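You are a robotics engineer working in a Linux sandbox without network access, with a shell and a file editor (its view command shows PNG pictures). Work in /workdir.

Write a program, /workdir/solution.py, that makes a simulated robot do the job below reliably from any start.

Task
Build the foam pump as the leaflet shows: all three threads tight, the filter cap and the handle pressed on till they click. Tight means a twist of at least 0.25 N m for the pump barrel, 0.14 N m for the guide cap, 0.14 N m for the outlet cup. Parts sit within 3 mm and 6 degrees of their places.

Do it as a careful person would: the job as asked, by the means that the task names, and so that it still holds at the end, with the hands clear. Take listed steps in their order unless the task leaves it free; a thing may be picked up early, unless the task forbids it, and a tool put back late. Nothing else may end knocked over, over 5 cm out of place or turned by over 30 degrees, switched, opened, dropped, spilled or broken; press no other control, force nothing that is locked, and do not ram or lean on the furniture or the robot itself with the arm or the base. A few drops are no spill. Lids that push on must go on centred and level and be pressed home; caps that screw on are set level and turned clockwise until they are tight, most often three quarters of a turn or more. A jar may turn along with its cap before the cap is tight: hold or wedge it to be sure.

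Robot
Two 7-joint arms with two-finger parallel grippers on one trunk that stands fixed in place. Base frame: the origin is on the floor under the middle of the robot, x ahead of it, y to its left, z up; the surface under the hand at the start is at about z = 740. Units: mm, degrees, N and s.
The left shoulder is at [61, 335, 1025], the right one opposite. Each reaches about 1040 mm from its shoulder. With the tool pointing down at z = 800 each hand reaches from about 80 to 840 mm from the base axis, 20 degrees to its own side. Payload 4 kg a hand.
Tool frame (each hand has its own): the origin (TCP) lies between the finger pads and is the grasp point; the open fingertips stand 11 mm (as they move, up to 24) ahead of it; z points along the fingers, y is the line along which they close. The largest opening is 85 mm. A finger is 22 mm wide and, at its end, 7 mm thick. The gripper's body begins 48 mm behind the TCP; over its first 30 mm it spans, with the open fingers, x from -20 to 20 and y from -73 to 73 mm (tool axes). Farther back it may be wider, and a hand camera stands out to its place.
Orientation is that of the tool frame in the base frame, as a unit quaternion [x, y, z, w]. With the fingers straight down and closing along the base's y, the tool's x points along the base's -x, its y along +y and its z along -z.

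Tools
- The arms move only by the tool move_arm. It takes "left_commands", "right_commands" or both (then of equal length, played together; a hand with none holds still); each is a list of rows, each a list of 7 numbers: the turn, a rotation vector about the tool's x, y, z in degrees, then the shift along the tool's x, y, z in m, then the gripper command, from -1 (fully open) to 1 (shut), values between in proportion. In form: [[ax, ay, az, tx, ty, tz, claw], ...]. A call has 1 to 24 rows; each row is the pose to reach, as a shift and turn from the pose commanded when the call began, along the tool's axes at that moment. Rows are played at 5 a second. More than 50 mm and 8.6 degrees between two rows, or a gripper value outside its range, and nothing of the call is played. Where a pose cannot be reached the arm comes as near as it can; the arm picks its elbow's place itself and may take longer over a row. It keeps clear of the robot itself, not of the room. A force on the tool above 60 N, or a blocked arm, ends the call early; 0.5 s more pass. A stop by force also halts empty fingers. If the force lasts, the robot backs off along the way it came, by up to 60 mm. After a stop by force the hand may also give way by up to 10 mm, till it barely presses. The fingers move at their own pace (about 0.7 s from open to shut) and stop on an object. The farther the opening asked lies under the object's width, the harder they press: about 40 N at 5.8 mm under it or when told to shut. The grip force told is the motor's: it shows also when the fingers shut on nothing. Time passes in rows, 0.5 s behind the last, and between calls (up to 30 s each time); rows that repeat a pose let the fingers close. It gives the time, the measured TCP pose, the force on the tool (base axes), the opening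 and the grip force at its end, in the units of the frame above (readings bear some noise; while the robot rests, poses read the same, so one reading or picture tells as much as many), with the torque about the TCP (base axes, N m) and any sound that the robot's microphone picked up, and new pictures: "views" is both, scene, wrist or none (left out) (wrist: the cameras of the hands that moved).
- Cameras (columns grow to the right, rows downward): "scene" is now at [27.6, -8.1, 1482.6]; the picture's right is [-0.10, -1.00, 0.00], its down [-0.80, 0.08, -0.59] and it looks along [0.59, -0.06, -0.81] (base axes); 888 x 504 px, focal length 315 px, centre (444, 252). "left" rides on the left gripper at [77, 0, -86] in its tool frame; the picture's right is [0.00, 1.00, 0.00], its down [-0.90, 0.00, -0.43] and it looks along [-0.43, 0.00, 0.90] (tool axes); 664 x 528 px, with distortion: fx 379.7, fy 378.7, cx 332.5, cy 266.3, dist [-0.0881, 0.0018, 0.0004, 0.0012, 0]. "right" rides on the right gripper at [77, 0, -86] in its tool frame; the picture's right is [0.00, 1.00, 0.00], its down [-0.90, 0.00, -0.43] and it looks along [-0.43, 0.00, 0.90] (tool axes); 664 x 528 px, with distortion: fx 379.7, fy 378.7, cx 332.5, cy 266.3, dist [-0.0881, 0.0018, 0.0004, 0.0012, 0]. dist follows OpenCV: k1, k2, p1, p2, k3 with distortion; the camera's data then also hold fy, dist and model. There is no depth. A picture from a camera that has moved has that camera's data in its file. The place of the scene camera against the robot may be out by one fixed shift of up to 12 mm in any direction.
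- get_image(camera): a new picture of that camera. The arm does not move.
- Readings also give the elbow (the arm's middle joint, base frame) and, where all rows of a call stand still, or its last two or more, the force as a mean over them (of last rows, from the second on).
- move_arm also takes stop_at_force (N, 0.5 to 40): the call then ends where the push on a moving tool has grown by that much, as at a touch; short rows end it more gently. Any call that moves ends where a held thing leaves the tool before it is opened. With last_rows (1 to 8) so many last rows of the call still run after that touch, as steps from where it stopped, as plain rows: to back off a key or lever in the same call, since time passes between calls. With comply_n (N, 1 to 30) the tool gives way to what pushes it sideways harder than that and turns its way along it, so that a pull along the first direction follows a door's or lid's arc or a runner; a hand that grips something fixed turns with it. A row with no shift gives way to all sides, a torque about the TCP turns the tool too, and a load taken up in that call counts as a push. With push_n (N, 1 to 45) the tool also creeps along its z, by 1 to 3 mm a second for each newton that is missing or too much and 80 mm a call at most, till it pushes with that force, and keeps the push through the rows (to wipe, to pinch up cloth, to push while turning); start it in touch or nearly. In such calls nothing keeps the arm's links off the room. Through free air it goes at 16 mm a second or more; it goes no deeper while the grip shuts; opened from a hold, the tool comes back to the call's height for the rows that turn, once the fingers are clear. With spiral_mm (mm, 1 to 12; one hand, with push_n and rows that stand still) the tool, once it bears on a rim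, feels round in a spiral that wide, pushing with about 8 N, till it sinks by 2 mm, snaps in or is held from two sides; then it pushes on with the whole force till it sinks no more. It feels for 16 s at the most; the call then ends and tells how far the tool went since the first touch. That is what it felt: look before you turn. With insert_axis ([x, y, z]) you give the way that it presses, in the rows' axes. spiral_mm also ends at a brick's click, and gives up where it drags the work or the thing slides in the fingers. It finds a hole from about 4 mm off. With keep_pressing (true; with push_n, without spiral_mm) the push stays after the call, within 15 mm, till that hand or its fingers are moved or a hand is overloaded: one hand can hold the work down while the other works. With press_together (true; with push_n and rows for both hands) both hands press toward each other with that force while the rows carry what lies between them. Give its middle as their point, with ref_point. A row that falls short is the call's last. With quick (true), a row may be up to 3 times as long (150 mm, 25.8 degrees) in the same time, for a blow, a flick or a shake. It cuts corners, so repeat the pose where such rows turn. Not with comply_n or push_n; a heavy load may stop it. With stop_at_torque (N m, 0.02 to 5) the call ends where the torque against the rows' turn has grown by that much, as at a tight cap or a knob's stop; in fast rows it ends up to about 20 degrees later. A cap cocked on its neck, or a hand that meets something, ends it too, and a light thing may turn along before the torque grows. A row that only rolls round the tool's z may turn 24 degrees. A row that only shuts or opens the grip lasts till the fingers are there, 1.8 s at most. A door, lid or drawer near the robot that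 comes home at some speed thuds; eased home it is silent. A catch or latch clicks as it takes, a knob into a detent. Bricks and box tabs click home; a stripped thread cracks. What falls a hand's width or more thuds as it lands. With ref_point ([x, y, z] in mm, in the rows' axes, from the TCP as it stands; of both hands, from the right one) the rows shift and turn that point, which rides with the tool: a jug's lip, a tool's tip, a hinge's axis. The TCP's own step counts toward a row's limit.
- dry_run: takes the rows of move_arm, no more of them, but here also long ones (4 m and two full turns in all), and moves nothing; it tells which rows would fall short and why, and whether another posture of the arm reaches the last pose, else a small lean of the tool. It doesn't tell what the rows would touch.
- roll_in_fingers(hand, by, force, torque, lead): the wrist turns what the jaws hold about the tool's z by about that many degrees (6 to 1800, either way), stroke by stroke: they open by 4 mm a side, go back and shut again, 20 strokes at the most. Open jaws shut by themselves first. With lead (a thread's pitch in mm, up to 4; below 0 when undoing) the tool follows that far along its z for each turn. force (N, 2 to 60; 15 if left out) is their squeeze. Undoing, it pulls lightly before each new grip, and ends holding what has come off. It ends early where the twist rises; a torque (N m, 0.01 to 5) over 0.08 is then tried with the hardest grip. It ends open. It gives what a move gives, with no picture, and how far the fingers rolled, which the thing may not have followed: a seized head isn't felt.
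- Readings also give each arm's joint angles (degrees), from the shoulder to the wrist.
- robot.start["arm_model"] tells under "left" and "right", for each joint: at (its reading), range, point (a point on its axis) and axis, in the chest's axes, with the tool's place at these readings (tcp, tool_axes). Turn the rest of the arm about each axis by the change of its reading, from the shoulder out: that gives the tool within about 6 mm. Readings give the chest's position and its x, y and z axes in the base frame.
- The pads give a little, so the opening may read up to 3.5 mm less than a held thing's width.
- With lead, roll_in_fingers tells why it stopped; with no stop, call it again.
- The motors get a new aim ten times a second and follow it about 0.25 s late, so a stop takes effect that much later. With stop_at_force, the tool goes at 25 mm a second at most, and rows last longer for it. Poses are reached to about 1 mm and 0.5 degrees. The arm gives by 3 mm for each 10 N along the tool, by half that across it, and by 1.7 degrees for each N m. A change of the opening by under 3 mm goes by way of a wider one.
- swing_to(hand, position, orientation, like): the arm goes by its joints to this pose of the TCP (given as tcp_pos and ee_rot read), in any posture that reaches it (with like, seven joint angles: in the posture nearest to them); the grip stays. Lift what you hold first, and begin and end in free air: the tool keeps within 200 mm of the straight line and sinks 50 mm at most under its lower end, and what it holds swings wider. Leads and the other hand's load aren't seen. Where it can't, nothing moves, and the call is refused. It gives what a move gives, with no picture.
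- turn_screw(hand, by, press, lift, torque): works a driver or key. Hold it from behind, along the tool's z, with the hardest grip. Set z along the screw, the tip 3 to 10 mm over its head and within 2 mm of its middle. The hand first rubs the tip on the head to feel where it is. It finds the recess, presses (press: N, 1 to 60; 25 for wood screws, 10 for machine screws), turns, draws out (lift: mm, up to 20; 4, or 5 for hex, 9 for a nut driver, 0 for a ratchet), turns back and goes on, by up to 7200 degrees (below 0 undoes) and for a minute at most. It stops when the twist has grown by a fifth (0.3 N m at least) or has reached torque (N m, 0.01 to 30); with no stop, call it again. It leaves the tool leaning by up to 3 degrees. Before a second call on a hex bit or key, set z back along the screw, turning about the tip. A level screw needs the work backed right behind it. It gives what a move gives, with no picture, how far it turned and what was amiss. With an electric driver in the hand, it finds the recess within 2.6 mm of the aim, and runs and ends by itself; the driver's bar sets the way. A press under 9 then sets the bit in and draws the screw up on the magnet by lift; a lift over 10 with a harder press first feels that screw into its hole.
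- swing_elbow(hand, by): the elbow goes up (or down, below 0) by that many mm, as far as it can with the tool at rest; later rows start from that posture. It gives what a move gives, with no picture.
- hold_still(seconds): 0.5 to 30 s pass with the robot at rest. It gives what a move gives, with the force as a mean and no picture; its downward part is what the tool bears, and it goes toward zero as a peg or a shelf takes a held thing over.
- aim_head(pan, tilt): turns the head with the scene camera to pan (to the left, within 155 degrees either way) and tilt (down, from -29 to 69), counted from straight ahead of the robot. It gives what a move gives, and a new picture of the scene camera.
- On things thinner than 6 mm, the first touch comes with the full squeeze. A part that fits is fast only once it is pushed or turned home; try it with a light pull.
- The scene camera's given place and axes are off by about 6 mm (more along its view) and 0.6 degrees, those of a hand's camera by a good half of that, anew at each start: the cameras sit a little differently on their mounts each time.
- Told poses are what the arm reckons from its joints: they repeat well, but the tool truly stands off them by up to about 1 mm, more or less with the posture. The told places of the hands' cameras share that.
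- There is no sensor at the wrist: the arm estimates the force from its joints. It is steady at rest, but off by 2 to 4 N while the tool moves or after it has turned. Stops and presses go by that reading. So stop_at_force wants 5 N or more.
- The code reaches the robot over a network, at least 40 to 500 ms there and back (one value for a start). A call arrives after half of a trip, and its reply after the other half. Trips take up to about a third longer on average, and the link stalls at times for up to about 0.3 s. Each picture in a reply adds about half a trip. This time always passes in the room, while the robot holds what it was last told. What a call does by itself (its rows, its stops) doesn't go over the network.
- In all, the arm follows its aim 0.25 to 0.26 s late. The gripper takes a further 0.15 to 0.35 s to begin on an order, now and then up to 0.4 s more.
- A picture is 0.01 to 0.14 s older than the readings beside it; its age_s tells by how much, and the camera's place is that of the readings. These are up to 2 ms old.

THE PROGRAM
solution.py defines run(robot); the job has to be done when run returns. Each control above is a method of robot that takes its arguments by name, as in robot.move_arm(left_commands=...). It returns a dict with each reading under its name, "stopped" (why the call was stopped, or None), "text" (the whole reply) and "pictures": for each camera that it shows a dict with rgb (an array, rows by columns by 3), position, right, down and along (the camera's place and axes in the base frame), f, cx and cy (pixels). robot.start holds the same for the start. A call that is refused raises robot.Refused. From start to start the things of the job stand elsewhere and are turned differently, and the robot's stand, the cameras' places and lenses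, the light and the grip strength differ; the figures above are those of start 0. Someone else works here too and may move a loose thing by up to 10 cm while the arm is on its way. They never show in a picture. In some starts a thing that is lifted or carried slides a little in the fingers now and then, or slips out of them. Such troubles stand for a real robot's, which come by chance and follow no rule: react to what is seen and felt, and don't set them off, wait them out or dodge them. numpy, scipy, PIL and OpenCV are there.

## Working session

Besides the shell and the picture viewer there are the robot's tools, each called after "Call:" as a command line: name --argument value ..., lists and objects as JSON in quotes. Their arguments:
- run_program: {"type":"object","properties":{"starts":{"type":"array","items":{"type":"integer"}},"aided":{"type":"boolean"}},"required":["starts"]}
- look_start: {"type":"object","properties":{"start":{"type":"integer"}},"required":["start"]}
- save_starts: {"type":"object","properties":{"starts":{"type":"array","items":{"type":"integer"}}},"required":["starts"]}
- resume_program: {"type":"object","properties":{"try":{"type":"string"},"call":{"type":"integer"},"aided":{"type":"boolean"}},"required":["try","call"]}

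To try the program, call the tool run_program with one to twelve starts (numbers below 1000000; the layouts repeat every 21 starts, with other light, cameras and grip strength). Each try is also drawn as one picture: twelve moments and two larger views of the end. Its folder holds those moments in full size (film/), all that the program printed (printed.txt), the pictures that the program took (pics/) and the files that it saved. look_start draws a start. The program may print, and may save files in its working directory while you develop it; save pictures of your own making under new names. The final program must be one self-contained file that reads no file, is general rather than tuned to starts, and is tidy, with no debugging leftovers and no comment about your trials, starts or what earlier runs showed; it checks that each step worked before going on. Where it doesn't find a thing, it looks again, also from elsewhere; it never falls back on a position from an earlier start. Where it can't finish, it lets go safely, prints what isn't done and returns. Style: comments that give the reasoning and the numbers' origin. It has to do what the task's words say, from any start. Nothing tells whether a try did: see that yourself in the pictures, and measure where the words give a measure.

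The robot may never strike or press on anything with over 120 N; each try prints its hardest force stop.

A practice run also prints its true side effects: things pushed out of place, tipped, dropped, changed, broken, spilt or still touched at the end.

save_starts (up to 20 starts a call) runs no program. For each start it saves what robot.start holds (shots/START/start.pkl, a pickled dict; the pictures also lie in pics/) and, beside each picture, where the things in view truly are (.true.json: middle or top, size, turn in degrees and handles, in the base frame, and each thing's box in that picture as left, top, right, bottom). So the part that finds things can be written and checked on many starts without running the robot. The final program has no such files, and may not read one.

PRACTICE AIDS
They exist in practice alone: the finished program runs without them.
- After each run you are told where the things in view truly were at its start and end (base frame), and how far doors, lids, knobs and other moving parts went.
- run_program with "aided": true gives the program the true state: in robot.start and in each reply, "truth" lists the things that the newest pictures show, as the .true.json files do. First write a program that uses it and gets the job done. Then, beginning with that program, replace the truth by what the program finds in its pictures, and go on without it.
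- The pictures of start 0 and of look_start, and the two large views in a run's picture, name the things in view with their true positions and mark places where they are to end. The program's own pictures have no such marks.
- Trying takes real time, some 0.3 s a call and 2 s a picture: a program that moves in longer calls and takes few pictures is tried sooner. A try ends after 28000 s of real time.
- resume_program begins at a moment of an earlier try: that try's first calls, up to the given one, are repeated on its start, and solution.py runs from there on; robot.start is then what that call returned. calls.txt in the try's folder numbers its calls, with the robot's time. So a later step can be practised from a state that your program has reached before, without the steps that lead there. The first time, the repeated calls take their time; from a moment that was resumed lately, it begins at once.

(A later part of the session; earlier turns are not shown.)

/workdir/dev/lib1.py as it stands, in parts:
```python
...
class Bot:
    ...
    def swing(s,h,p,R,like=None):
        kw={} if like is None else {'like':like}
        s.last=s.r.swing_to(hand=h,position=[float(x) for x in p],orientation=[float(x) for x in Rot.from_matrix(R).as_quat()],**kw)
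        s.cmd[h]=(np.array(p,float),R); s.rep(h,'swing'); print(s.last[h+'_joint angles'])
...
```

Call:
run_program --starts '[6]' --aided true

```text
start 6: the program ran to its end; ended at 422 s after 275 calls; force stops 0; side effects: none; picture: runs/005_start6/film.png
truly, at the start (base frame, mm): marble middle [458.0, 159.0, 748.0], turned 13.0 degrees; valve cage middle [708.0, 245.0, 750.0], turned -136.0 degrees; marble middle [466.0, -77.0, 748.0], turned 175.0 degrees; valve cage middle [414.0, 13.0, 750.0], turned 37.0 degrees; barrel seal middle [565.0, 249.0, 760.0], turned -85.0 degrees; piston middle [546.0, 391.0, 803.0], turned -120.0 degrees; rubber buffer middle [611.0, -237.0, 745.0], turned 13.0 degrees; air filter middle [408.0, -167.0, 753.0], turned -117.0 degrees; pump barrel middle [715.0, 69.0, 792.0], turned -60.0 degrees; guide cap middle [487.0, 3.0, 751.0], turned 122.0 degrees; pump handle middle [705.0, -172.0, 753.0], turned 7.0 degrees; outlet cup middle [589.0, -476.0, 763.0], turned -101.0 degrees; filter cap middle [726.0, -48.0, 755.0], turned 77.0 degrees; parts board middle [570.0, 198.0, 749.0], turned -85.0 degrees; foam pump base middle [605.0, -50.0, 763.0], turned -90.0 degrees
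truly, at the end (base frame, mm): marble middle [458.0, 159.0, 748.0], turned 13.0 degrees; valve cage middle [708.0, 245.0, 750.0], turned -136.0 degrees; marble middle [466.0, -77.0, 748.0], turned 175.0 degrees; valve cage middle [415.0, 13.0, 750.0], turned 37.0 degrees; barrel seal middle [565.0, 249.0, 760.0], turned -94.0 degrees; piston middle [398.0, 314.0, 754.0], turned -145.0 degrees; rubber buffer middle [612.0, -237.0, 745.0], turned 14.0 degrees; air filter middle [313.0, -141.0, 753.0], turned -116.0 degrees; pump barrel middle [717.0, 67.0, 792.0], turned -55.0 degrees; guide cap middle [490.0, 2.0, 751.0], turned 124.0 degrees; pump handle middle [705.0, -172.0, 753.0], turned 15.0 degrees; outlet cup middle [589.0, -476.0, 763.0], turned -101.0 degrees; filter cap middle [727.0, -48.0, 755.0], turned 77.0 degrees; foam pump base middle [605.0, -50.0, 763.0], turned -90.0 degrees; leaflet middle [950.0, 32.0, 873.0], turned -91.0 degrees; parts board middle [570.0, 198.0, 749.0], turned -85.0 degrees
[-0.09, 0.0, 0.03] w 85.3 0.2 j7 141.9 
387.3 r  p [735.9 -45.1 819.1] err [0.  0.3 0.9] [-0.1   0.17  0.02] F [1.1, -1.0, -0.8] M [0.17, 0.09, 0.05] w 85.3 0.0 j7 145.9 
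388.6 r  p [730.3 -46.8 796.9] err [-0.1  0.   0.4] [-0.1   0.17  0.02] F [-0.6, -0.7, -0.2] M [-0.03, -0.08, -0.06] w 85.3 0.1 j7 143.7 
390.0 r  p [721.2 -49.2 812.4] err [-0.3  0.   0.5] [-0.1   0.17  0.02] F [0.4, -1.4, -0.3] M [0.15, 0.04, -0.08] w 64.3 0.1 j7 142.3 
392.4 r  p [721.5 -49.3 777.8] err [-0.  -0.1  0.9] [-0.1   0.17  0.02] F [0.0, 1.6, 1.2] M [-0.27, 0.08, 0.08] w 64.3 0.2 j7 141.0 
394.3 r grip fcap p [721.6 -49.3 776.7] err [ 0.1 -0.1 -0.2] [-0.1   0.17  0.02] F [-0.2, 1.6, 0.7] M [-0.32, 0.18, 0.06] w 44.9 24.5 j7 141.0 
396.2 r lifted p [691.5 -49.2 907. ] err [-0.   0.   0.1] [-0.1   0.17  0.02] F [0.0, 0.4, 0.5] M [0.05, -0.09, 0.01] w 44.9 24.6 j7 140.7 
399.8 r  p [ 419.7  -50.3 1072.1] err [-0.3 -0.3 -0.3] [0.23 0.09 0.07] F [1.4, 0.2, -1.8] M [-0.3, 0.06, -0.05] w 44.9 24.5 j7 20.5 
401.5 r  p [ 420.3   95.1 1071.5] err [ 0.3  0.1 -0.9] [ 0.14  0.13 -0.34] F [0.3, 0.7, -0.5] M [-0.48, -0.21, -0.11] w 44.9 24.6 j7 22.2 
403.8 r  p [ 419.9  -49.1 1073. ] err [-0.1  0.9  0.6] [ 0.14  0.13 -0.34] F [-0.4, 0.5, 0.8] M [-0.33, -0.18, -0.05] w 44.9 24.5 j7 22.3 
407.4 r  p [ 419.8  -78.8 1099.9] err [-0.2  1.2 -0.1] [-0.1  -0.08 -0.31] F [0.6, 2.2, -0.5] M [-0.11, 0.18, 0.16] w 44.9 24.0 j7 108.1 
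410.1 r  p [ 420.1  132.6 1069.2] err [ 0.1 -0.   0.5] [ 0.1   0.06 -0.1 ] F [1.3, 1.2, -1.3] M [0.08, 0.06, 0.23] w 44.9 24.8 j7 90.2 
411.8 r  p [ 419.6  -79.5 1100.3] err [-0.4  0.5  0.3] [ 0.26  0.06 -0.1 ] F [0.6, 2.2, -1.0] M [-0.01, 0.11, 0.23] w 44.9 24.8 j7 108.1 
414.0 r  p [ 449.9 -150.5 1050.7] err [-0.1 -0.5  0.7] [ 0.11 -0.26 -0.32] F [0.1, 1.3, 1.9] M [-0.09, 0.2, -0.02] w 44.9 24.6 j7 117.4 
416.2 r  p [691.1 -48.9 906.8] err [-0.4  0.3 -0.1] [ 0.08 -0.15 -0.2 ] F [-1.1, 1.5, 0.4] M [-0.33, -0.16, -0.09] w 44.9 24.3 j7 139.5 
417.5 r  p [722.1 -49.8 785. ] err [ 0.6 -0.6  0.1] [ 0.08 -0.03 -0.31] F [-0.6, 0.8, -0.2] M [-0.13, -0.02, 0.05] w 44.9 24.8 j7 140.2 
419.3 r  p [722.  -49.7 776.9] err [ 0.5 -0.5  2. ] [ 0.08 -0.03 -0.31] F [-0.1, -0.8, 3.2] M [-0.03, -0.05, 0.22] w 44.9 24.7 j7 140.1 
420.5 r  p [721.8 -49.5 774.7] err [ 0.3 -0.3 -0.2] [ 0.08 -0.03 -0.31] F [0.5, -0.4, 0.9] M [0.19, 0.1, 0.0] w 63.9 0.1 j7 139.9 
421.7 r  p [701.2 -49.5 896.9] err [-0.3 -0.3  0. ] [ 0.09 -0.14 -0.32] F [-1.3, -0.9, 0.2] M [0.07, -0.35, -0.03] w 63.9 0.1 j7 140.9
```

```bash
cd /workdir/runs/005_start6; grep -n -E "grip|reach|stopped|sound|heard|thud|left the" printed.txt | cut -c1-330; cd /workdir/dev; cat > shots.py <<'EOF'
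import pickle,sys,numpy as np,cv2
# shots.py pkl out cols crop(x0,y0,x1,y1|-) scale rot tagregex
import re
S=pickle.load(open(sys.argv[1],'rb'));cols=int(sys.argv[3]);sc=float(sys.argv[5]);rot=int(sys.argv[6])
ims=[]
for s in S:
    if not re.search(sys.argv[7],s['tag']): continue
    m=s['pic']['rgb']
    if sys.argv[4]!='-':
        a=[int(v) for v in sys.argv[4].split(',')];m=m[a[1]:a[3],a[0]:a[2]]
    m=np.ascontiguousarray(np.rot90(m,rot));m=cv2.resize(m,None,fx=sc,fy=sc,interpolation=cv2.INTER_CUBIC)
    cv2.putText(m,s['tag'],(3,14),0,0.5,(255,255,0),1);ims.append(m)
while len(ims)%cols: ims.append(ims[0]*0)
cv2.imwrite(sys.argv[2],np.vstack([np.hstack(ims[i:i+cols]) for i in range(0,len(ims),cols)])[...,::-1])
EOF
python3 shots.py ../runs/005_start6/shots.pkl /tmp/m.png 5 - 0.6 1 'side|under'
```

```text
27:51.3 l grip cage p [414.2  12.9 773.3] err [ 0.2 -0.1  0.2] [0.   0.   0.11] F [0.9, 1.9, 0.1] M [-0.1, 0.04, 0.1] w 23.5 25.1 j7 101.2 
46:86.9 l grip seal p [565.2 249.2 776.8] err [0.2 0.2 0.1] [0.11 0.   0.04] F [-0.3, -0.6, -0.2] M [0.06, -0.05, 0.1] w 56.8 24.5 j7 129.9 
65:122.9 l grip piston p [545.8 391.  863.8] err [-0.2  0.  -0.7] [ 0.23 -0.11  0.11] F [0.7, 0.8, 0.5] M [-0.14, 0.16, 0.09] w 11.9 24.5 j7 151.2 
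67:127.0 l  p [ 441.1  125.1 1086.2] err [ 21.1  75.1 -25.8] [  0.08   0.08 -20.2 ] F [-1.2, 1.7, 2.6] M [-0.39, 0.01, 0.2] w 0.0 17.8 j7 66.2 stopped in row 11 (left hand): the held thing left the tool; the commanded pose is now the measured one heard=thud
84:160.9 l grip barrel p [710.8  73.4 840.9] err [0.9 2.5 0.5] [ 0.13 -0.18  0.28] F [0.5, 0.4, 2.1] M [-0.08, 0.01, 0.08] w 50.3 24.8 j7 148.1 
87:168.2 l  p [ 420.3  -85.3 1097.2] err [ 0.3  9.7 -1.4] [ 0.19 -0.1   0.15] F [0.2, 3.5, 2.3] M [-0.76, 0.24, 0.27] w 50.3 24.6 j7 42.6  left hand out of reach, approached as far as the arm can=row 4 (row 4: joint 6 at its end (1 is at the shoulder); short by 8.0 mm and 0.0 degrees)
95:186.1 l  p [711.   69.5 841.4] err [ 1.1 -1.4  3. ] [-0.33 -0.23  0.09] F [-0.9, 0.6, 1.2] M [-0.03, -0.1, -0.02] w 50.0 24.2 j7 145.1 stopped in row 5 (left hand): the force on the tool changed by as much as was asked; the commanded pose now lies on the row's line, as far along as the tool got
99:193.7 r  p [ 431.4 -438.5 1098.5] err [ 1.4 11.5 -1.5] [-0.12 -0.19 -0.24] F [1.2, 2.4, -1.6] M [0.31, 0.2, 0.56] w 85.3 0.0 j7 168.2  right hand out of reach, approached as far as the arm can=row 6 (row 6: joint 6 at its end (1 is at the shoulder); short by 12.0 mm and 0.0 degrees)
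107:210.4 r grip buffer p [ 611.  -237.8  766.4] err [ 0.  -0.8 -0.7] [-0.11  0.11 -0.11] F [0.1, 1.8, -1.0] M [-0.42, -0.07, 0.2] w 27.2 24.7 j7 128.1 
118:235.3 r  p [ 611.1 -237.2  766.2] err [ 0.1 -0.2  1.1] [ 0.11  0.11 -0.23] F [-0.2, -0.6, 1.3] M [-0.02, -0.09, 0.28] w 27.2 24.8 j7 126.9 stopped in row 5 (right hand): the force on the tool changed by as much as was asked; the commanded pose now lies on the row's line, as far along as the tool got
126:248.1 r grip filter p [ 407.5 -167.9  777.5] err [-0.5 -0.9 -0.4] [-0.11  0.11  0.23] F [-1.1, -0.5, -0.8] M [0.08, -0.03, 0.23] w 0.0 19.2 j7 91.5 
145:284.0 r grip guide p [486.    2.8 767.6] err [-1.  -0.2 -0.3] [-0.11 -0.11  0.23] F [-0.3, 1.0, -0.3] M [-0.1, -0.22, -0.02] w 58.1 24.0 j7 98.2 
156:306.1 r  p [486.4   2.3 768.2] err [-0.6 -0.7  2.3] [-0.11  0.11  0.11] F [0.2, 0.7, 0.1] M [-0.24, 0.27, 0.24] w 58.1 24.3 j7 97.5 stopped in row 6 (right hand): the force on the tool changed by as much as was asked; the commanded pose now lies on the row's line, as far along as the tool got
164:319.0 r grip handle p [ 704.9 -171.9  780.5] err [-0.1  0.1  0.9] [-0.11 -0.11  0.11] F [0.0, 0.1, 1.4] M [0.01, -0.01, 0.01] w 47.6 25.3 j7 140.1 
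175:340.9 r  p [ 705.2 -171.7  780.4] err [0.2 0.3 2.8] [-0.11 -0.11  0.11] F [-2.4, -0.9, 2.3] M [0.17, -0.25, 0.24] w 46.2 22.8 j7 139.2 stopped in row 5 (right hand): the force on the tool changed by as much as was asked; the commanded pose now lies on the row's line, as far along as the tool got
183:354.2 r grip cup p [ 588.1 -475.6  794.5] err [-0.9  0.4 -0.4] [-0.11 -0.11  0.11] F [-0.4, -0.4, -0.7] M [0.14, -0.04, 0.16] w 36.4 25.1 j7 149.1 
202:394.3 r grip fcap p [721.6 -49.3 776.7] err [ 0.1 -0.1 -0.2] [-0.1   0.17  0.02] F [-0.2, 1.6, 0.7] M [-0.32, 0.18, 0.06] w 44.9 24.5 j7 141.0 
```

View /tmp/m.png

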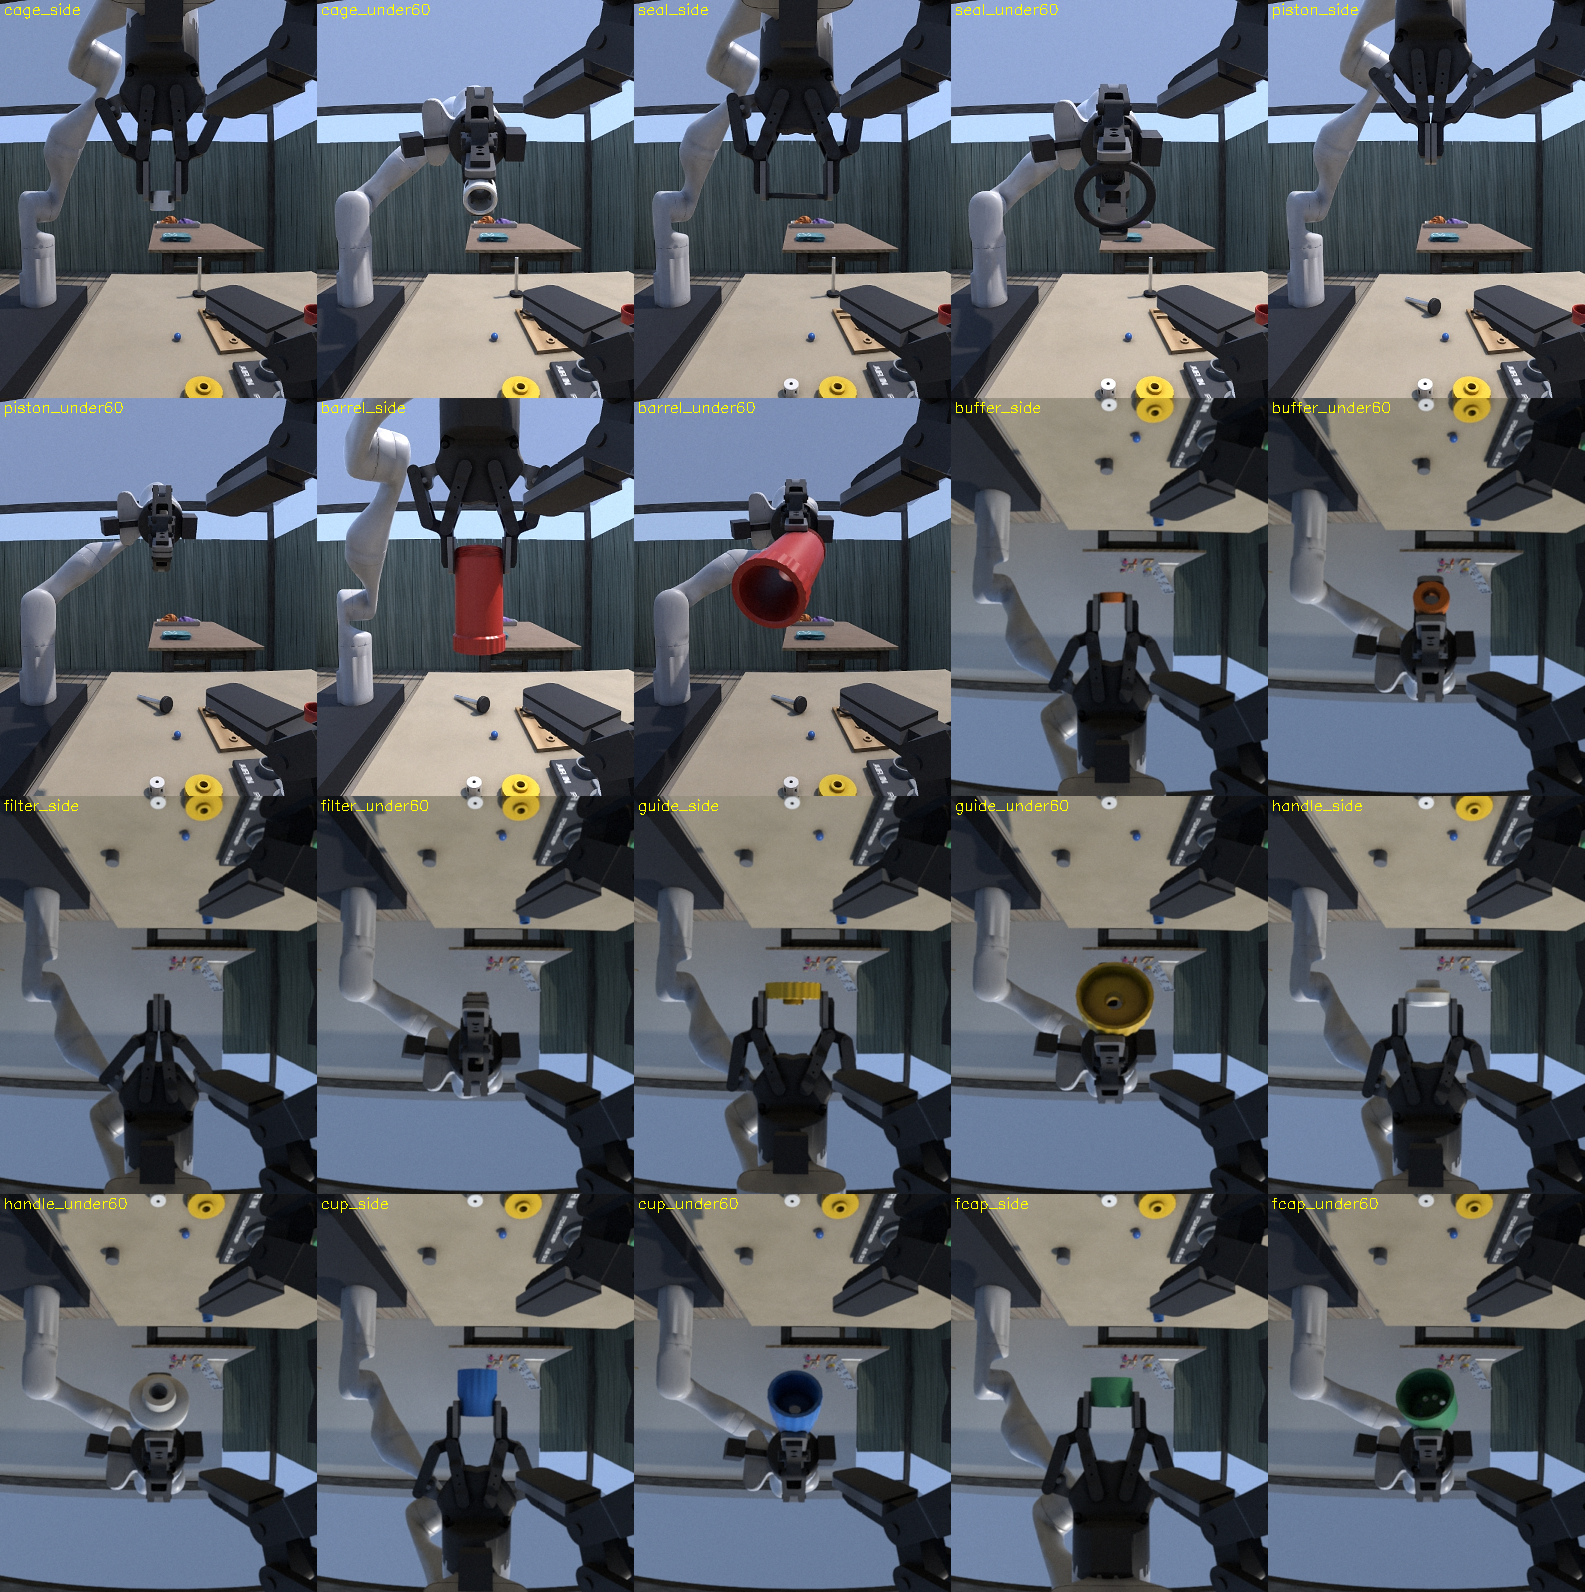

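```bash
cd /workdir/dev; python3 shots.py ../runs/005_start6/shots.pkl /tmp/m.png 5 212,200,452,480 1.6 2 '_b$|held';python3 shots.py ../runs/005_start6/shots.pkl /tmp/a.png 3 - 1 2 'base_(hi|lo)(0|45|90)'
```

```text
(no output)
```

View /tmp/m.png

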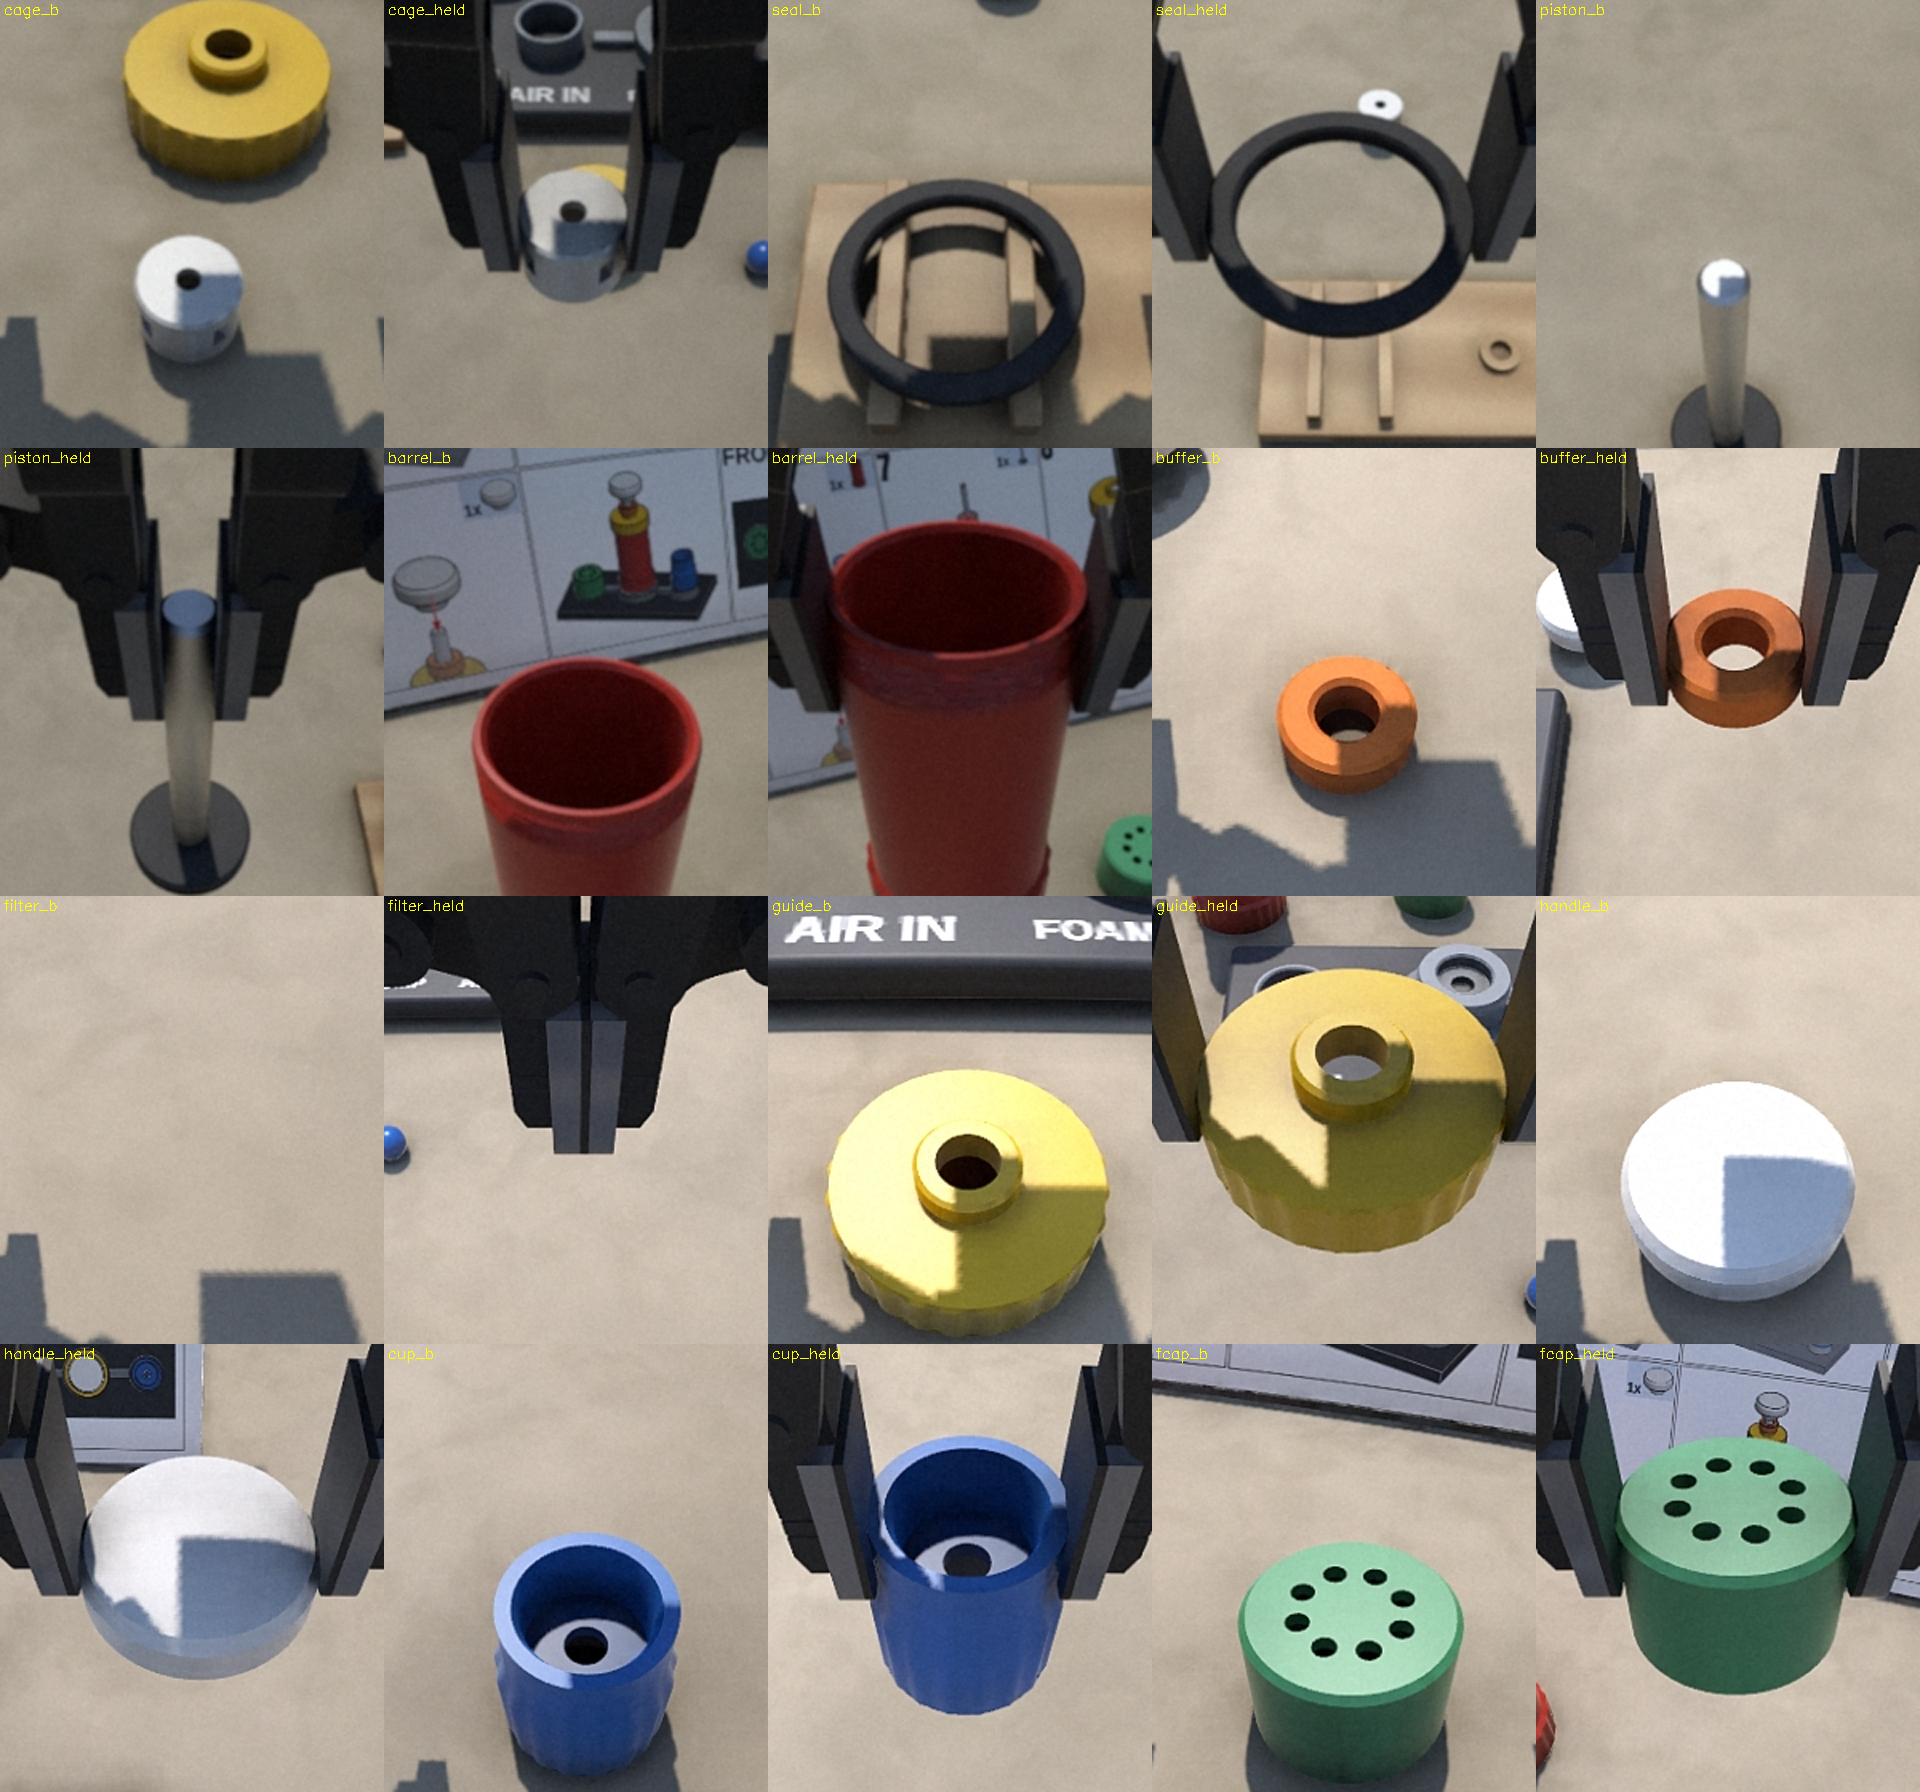

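View /tmp/a.png

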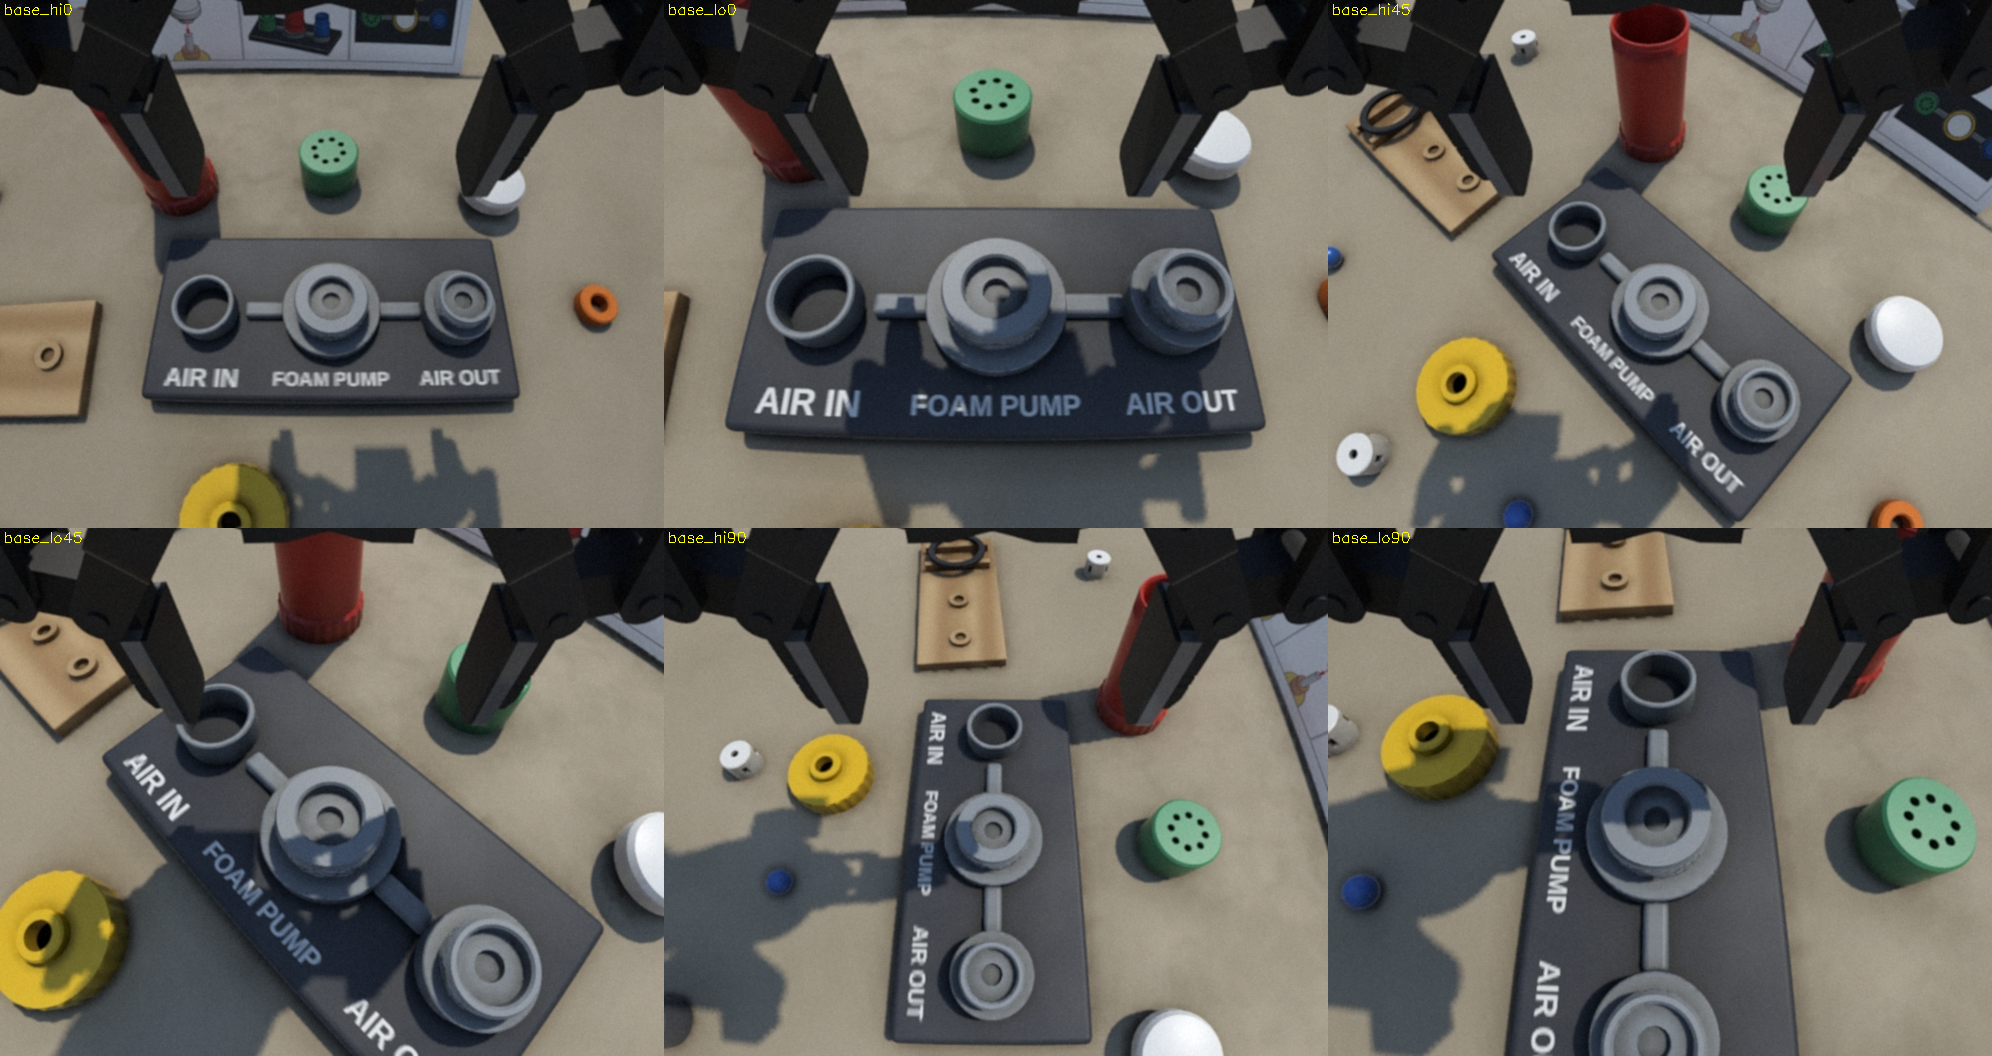

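```bash
cd /workdir/dev; cat > v0.py <<'EOF'
import numpy as np,cv2,pickle
from scipy.spatial.transform import Rotation as Rot
from scipy.optimize import least_squares
class View:
    def __init__(s,pic,cal=np.zeros(6)):
        s.pic=pic;s.rgb=pic['rgb']
        u,_,vt=np.linalg.svd(np.array([pic['right'],pic['down'],pic['along']]).T);s.R0=u@vt;s.p0=np.array(pic['position'],float)
        s.f=np.array([pic['f'],pic.get('fy',pic['f'])]);s.c=np.array([pic['cx'],pic['cy']]);s.k=np.array(pic.get('dist',np.zeros(5)))
        s.set(cal)
        s.im=cv2.GaussianBlur(s.rgb.astype(np.float32),(0,0),0.7)
        n=cv2.GaussianBlur(s.im.mean(2),(0,0),2)+25
        s.gx=cv2.Sobel(s.im,cv2.CV_32F,1,0)/8/n[...,None];s.gy=cv2.Sobel(s.im,cv2.CV_32F,0,1)/8/n[...,None]
    def set(s,cal):
        s.p=s.p0+s.R0@cal[:3];s.R=s.R0@Rot.from_rotvec(np.radians(cal[3:6])).as_matrix();s.fs=1+(cal[6]/100 if len(cal)>6 else 0);s.dk=cal[7]/100 if len(cal)>7 else 0
    def proj(s,P):
        q=(P-s.p)@s.R;x=q[...,0]/q[...,2];y=q[...,1]/q[...,2];r=x*x+y*y;k=s.k
        g=1+(k[0]+s.dk)*r+k[1]*r*r
        return np.stack([x*g+2*k[2]*x*y+k[3]*(r+2*x*x),y*g+k[2]*(r+2*y*y)+2*k[3]*x*y],-1)*s.f*s.fs+s.c
    def samp(s,im,uv):
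        sh=uv.shape[:-1];m=uv.reshape(-1,2).astype(np.float32);n=len(m);W=1000
        m=np.vstack([m,np.zeros((-n%W,2),np.float32)]).reshape(-1,W,2)
        o=cv2.remap(im,m,None,cv2.INTER_LINEAR)
        return o.reshape(-1,*im.shape[2:])[:n].reshape(*sh,*im.shape[2:])
    def edge(s,uv,n):
        return np.linalg.norm(s.samp(s.gx,uv)*n[...,:1]+s.samp(s.gy,uv)*n[...,1:],axis=-1)
    def pn(s,P,T):
        uv=s.proj(P);t=s.proj(P+T*0.1)-uv;t/=np.linalg.norm(t,axis=-1,keepdims=True)+1e-9
        return uv,np.stack([t[...,1],-t[...,0]],-1)
def hough(views,frames,rs,zs,n=60):
    a=np.linspace(0,2*np.pi,n,endpoint=False);E=np.stack([np.cos(a),np.sin(a),0*a],-1);T=np.stack([-np.sin(a),np.cos(a),0*a],-1)
    H=0
    for v,(p,R) in zip(views,frames):
        P=rs[None,:,None,None]*E+zs[:,None,None,None]*np.array([0,0,1.])
        uv,nn=v.pn(P@R.T+p,T@R.T)
        e=v.edge(uv,nn);e=np.maximum(0,e-0.5*(v.edge(uv+1.5*nn,nn)+v.edge(uv-1.5*nn,nn)))
        H=H+(e/(e+0.02)).mean(-1)
    return H/len(views)
def showH(H,rs,zs,sc=4,title=''):
    m=cv2.applyColorMap((np.clip((H-np.median(H))/(H.max()-np.median(H)),0,1)*255).astype(np.uint8),cv2.COLORMAP_INFERNO)[::-1]
    m=cv2.resize(m,None,fx=sc,fy=sc,interpolation=cv2.INTER_NEAREST).copy()
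    from scipy.ndimage import maximum_filter
    pk=np.argwhere((H==maximum_filter(H,5)));pk=sorted(pk,key=lambda i:-H[i[0],i[1]])[:12]
    print(title,[(round(float(rs[j]),2),round(float(zs[i]),2),round(float(H[i,j]),2)) for i,j in pk])
    cv2.putText(m,title,(3,14),0,.5,(255,255,255))
    return m
EOF
cat > g1.py <<'EOF'
from v0 import *
S=pickle.load(open('../runs/005_start6/shots.pkl','rb'))
V=[View(s['pic']) for s in S if s['tag'].startswith('base')]
from scipy.optimize import minimize
rs=np.arange(3,32,.25);zs=np.arange(10,52,.25)
def cost(c):
    for v in V: v.set(c)
    H=hough(V,[(np.array([605,-50,740.]),np.eye(3))]*len(V),np.arange(4,31,.5),np.arange(25,50,1.),24)
    return -np.sort(H.ravel())[-12:].mean()
best=[]
for x in np.arange(-5,5.1,1.25):
  for y in np.arange(-5,5.1,1.25):
    best.append((cost(np.array([x,y,0,0,0,0.])),x,y))
best.sort();print(best[:4])
c=np.array([best[0][1],best[0][2],0,0,0,0])
for v in V: v.set(c)
ims=[showH(hough(V,[(np.array([605,-50+dy,740.]),np.eye(3))]*len(V),rs,zs),rs,zs,title=str(dy)) for dy in (75,0,-75)]
cv2.imwrite('/tmp/m.png',np.hstack(ims))
EOF
time python3 g1.py
```

```text
[(np.float64(-0.45482217590653856), np.float64(0.0), np.float64(-1.25)), (np.float64(-0.4471706077416464), np.float64(0.0), np.float64(0.0)), (np.float64(-0.4401522695900717), np.float64(-1.25), np.float64(-1.25)), (np.float64(-0.43623510783056046), np.float64(0.0), np.float64(1.25))]
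75 [(15.75, 34.75, 0.71), (15.25, 33.75, 0.71), (18.5, 34.5, 0.69), (17.0, 31.25, 0.58), (16.75, 39.0, 0.44), (13.25, 25.25, 0.39), (14.0, 23.75, 0.39), (19.0, 21.5, 0.39), (19.25, 28.25, 0.38), (17.25, 16.25, 0.36), (8.5, 18.25, 0.35), (11.25, 23.0, 0.34)]
0 [(29.75, 26.5, 0.51), (12.5, 41.75, 0.48), (12.75, 43.25, 0.45), (5.0, 38.25, 0.44), (4.5, 39.5, 0.42), (4.0, 40.75, 0.42), (21.0, 46.5, 0.39), (11.25, 37.25, 0.38), (12.0, 46.0, 0.38), (11.5, 47.25, 0.37), (4.0, 34.75, 0.36), (8.75, 28.25, 0.34)]
-75 [(20.0, 35.75, 0.4), (11.25, 49.0, 0.39), (13.0, 46.0, 0.38), (13.75, 49.25, 0.37), (3.75, 42.0, 0.37), (13.0, 42.5, 0.32), (21.5, 38.5, 0.3), (17.0, 46.0, 0.3), (15.0, 38.75, 0.3), (14.75, 39.5, 0.3), (21.25, 40.25, 0.29), (23.25, 35.0, 0.29)]
real	0m15.660s
user	0m15.581s
sys	0m0.729s
```

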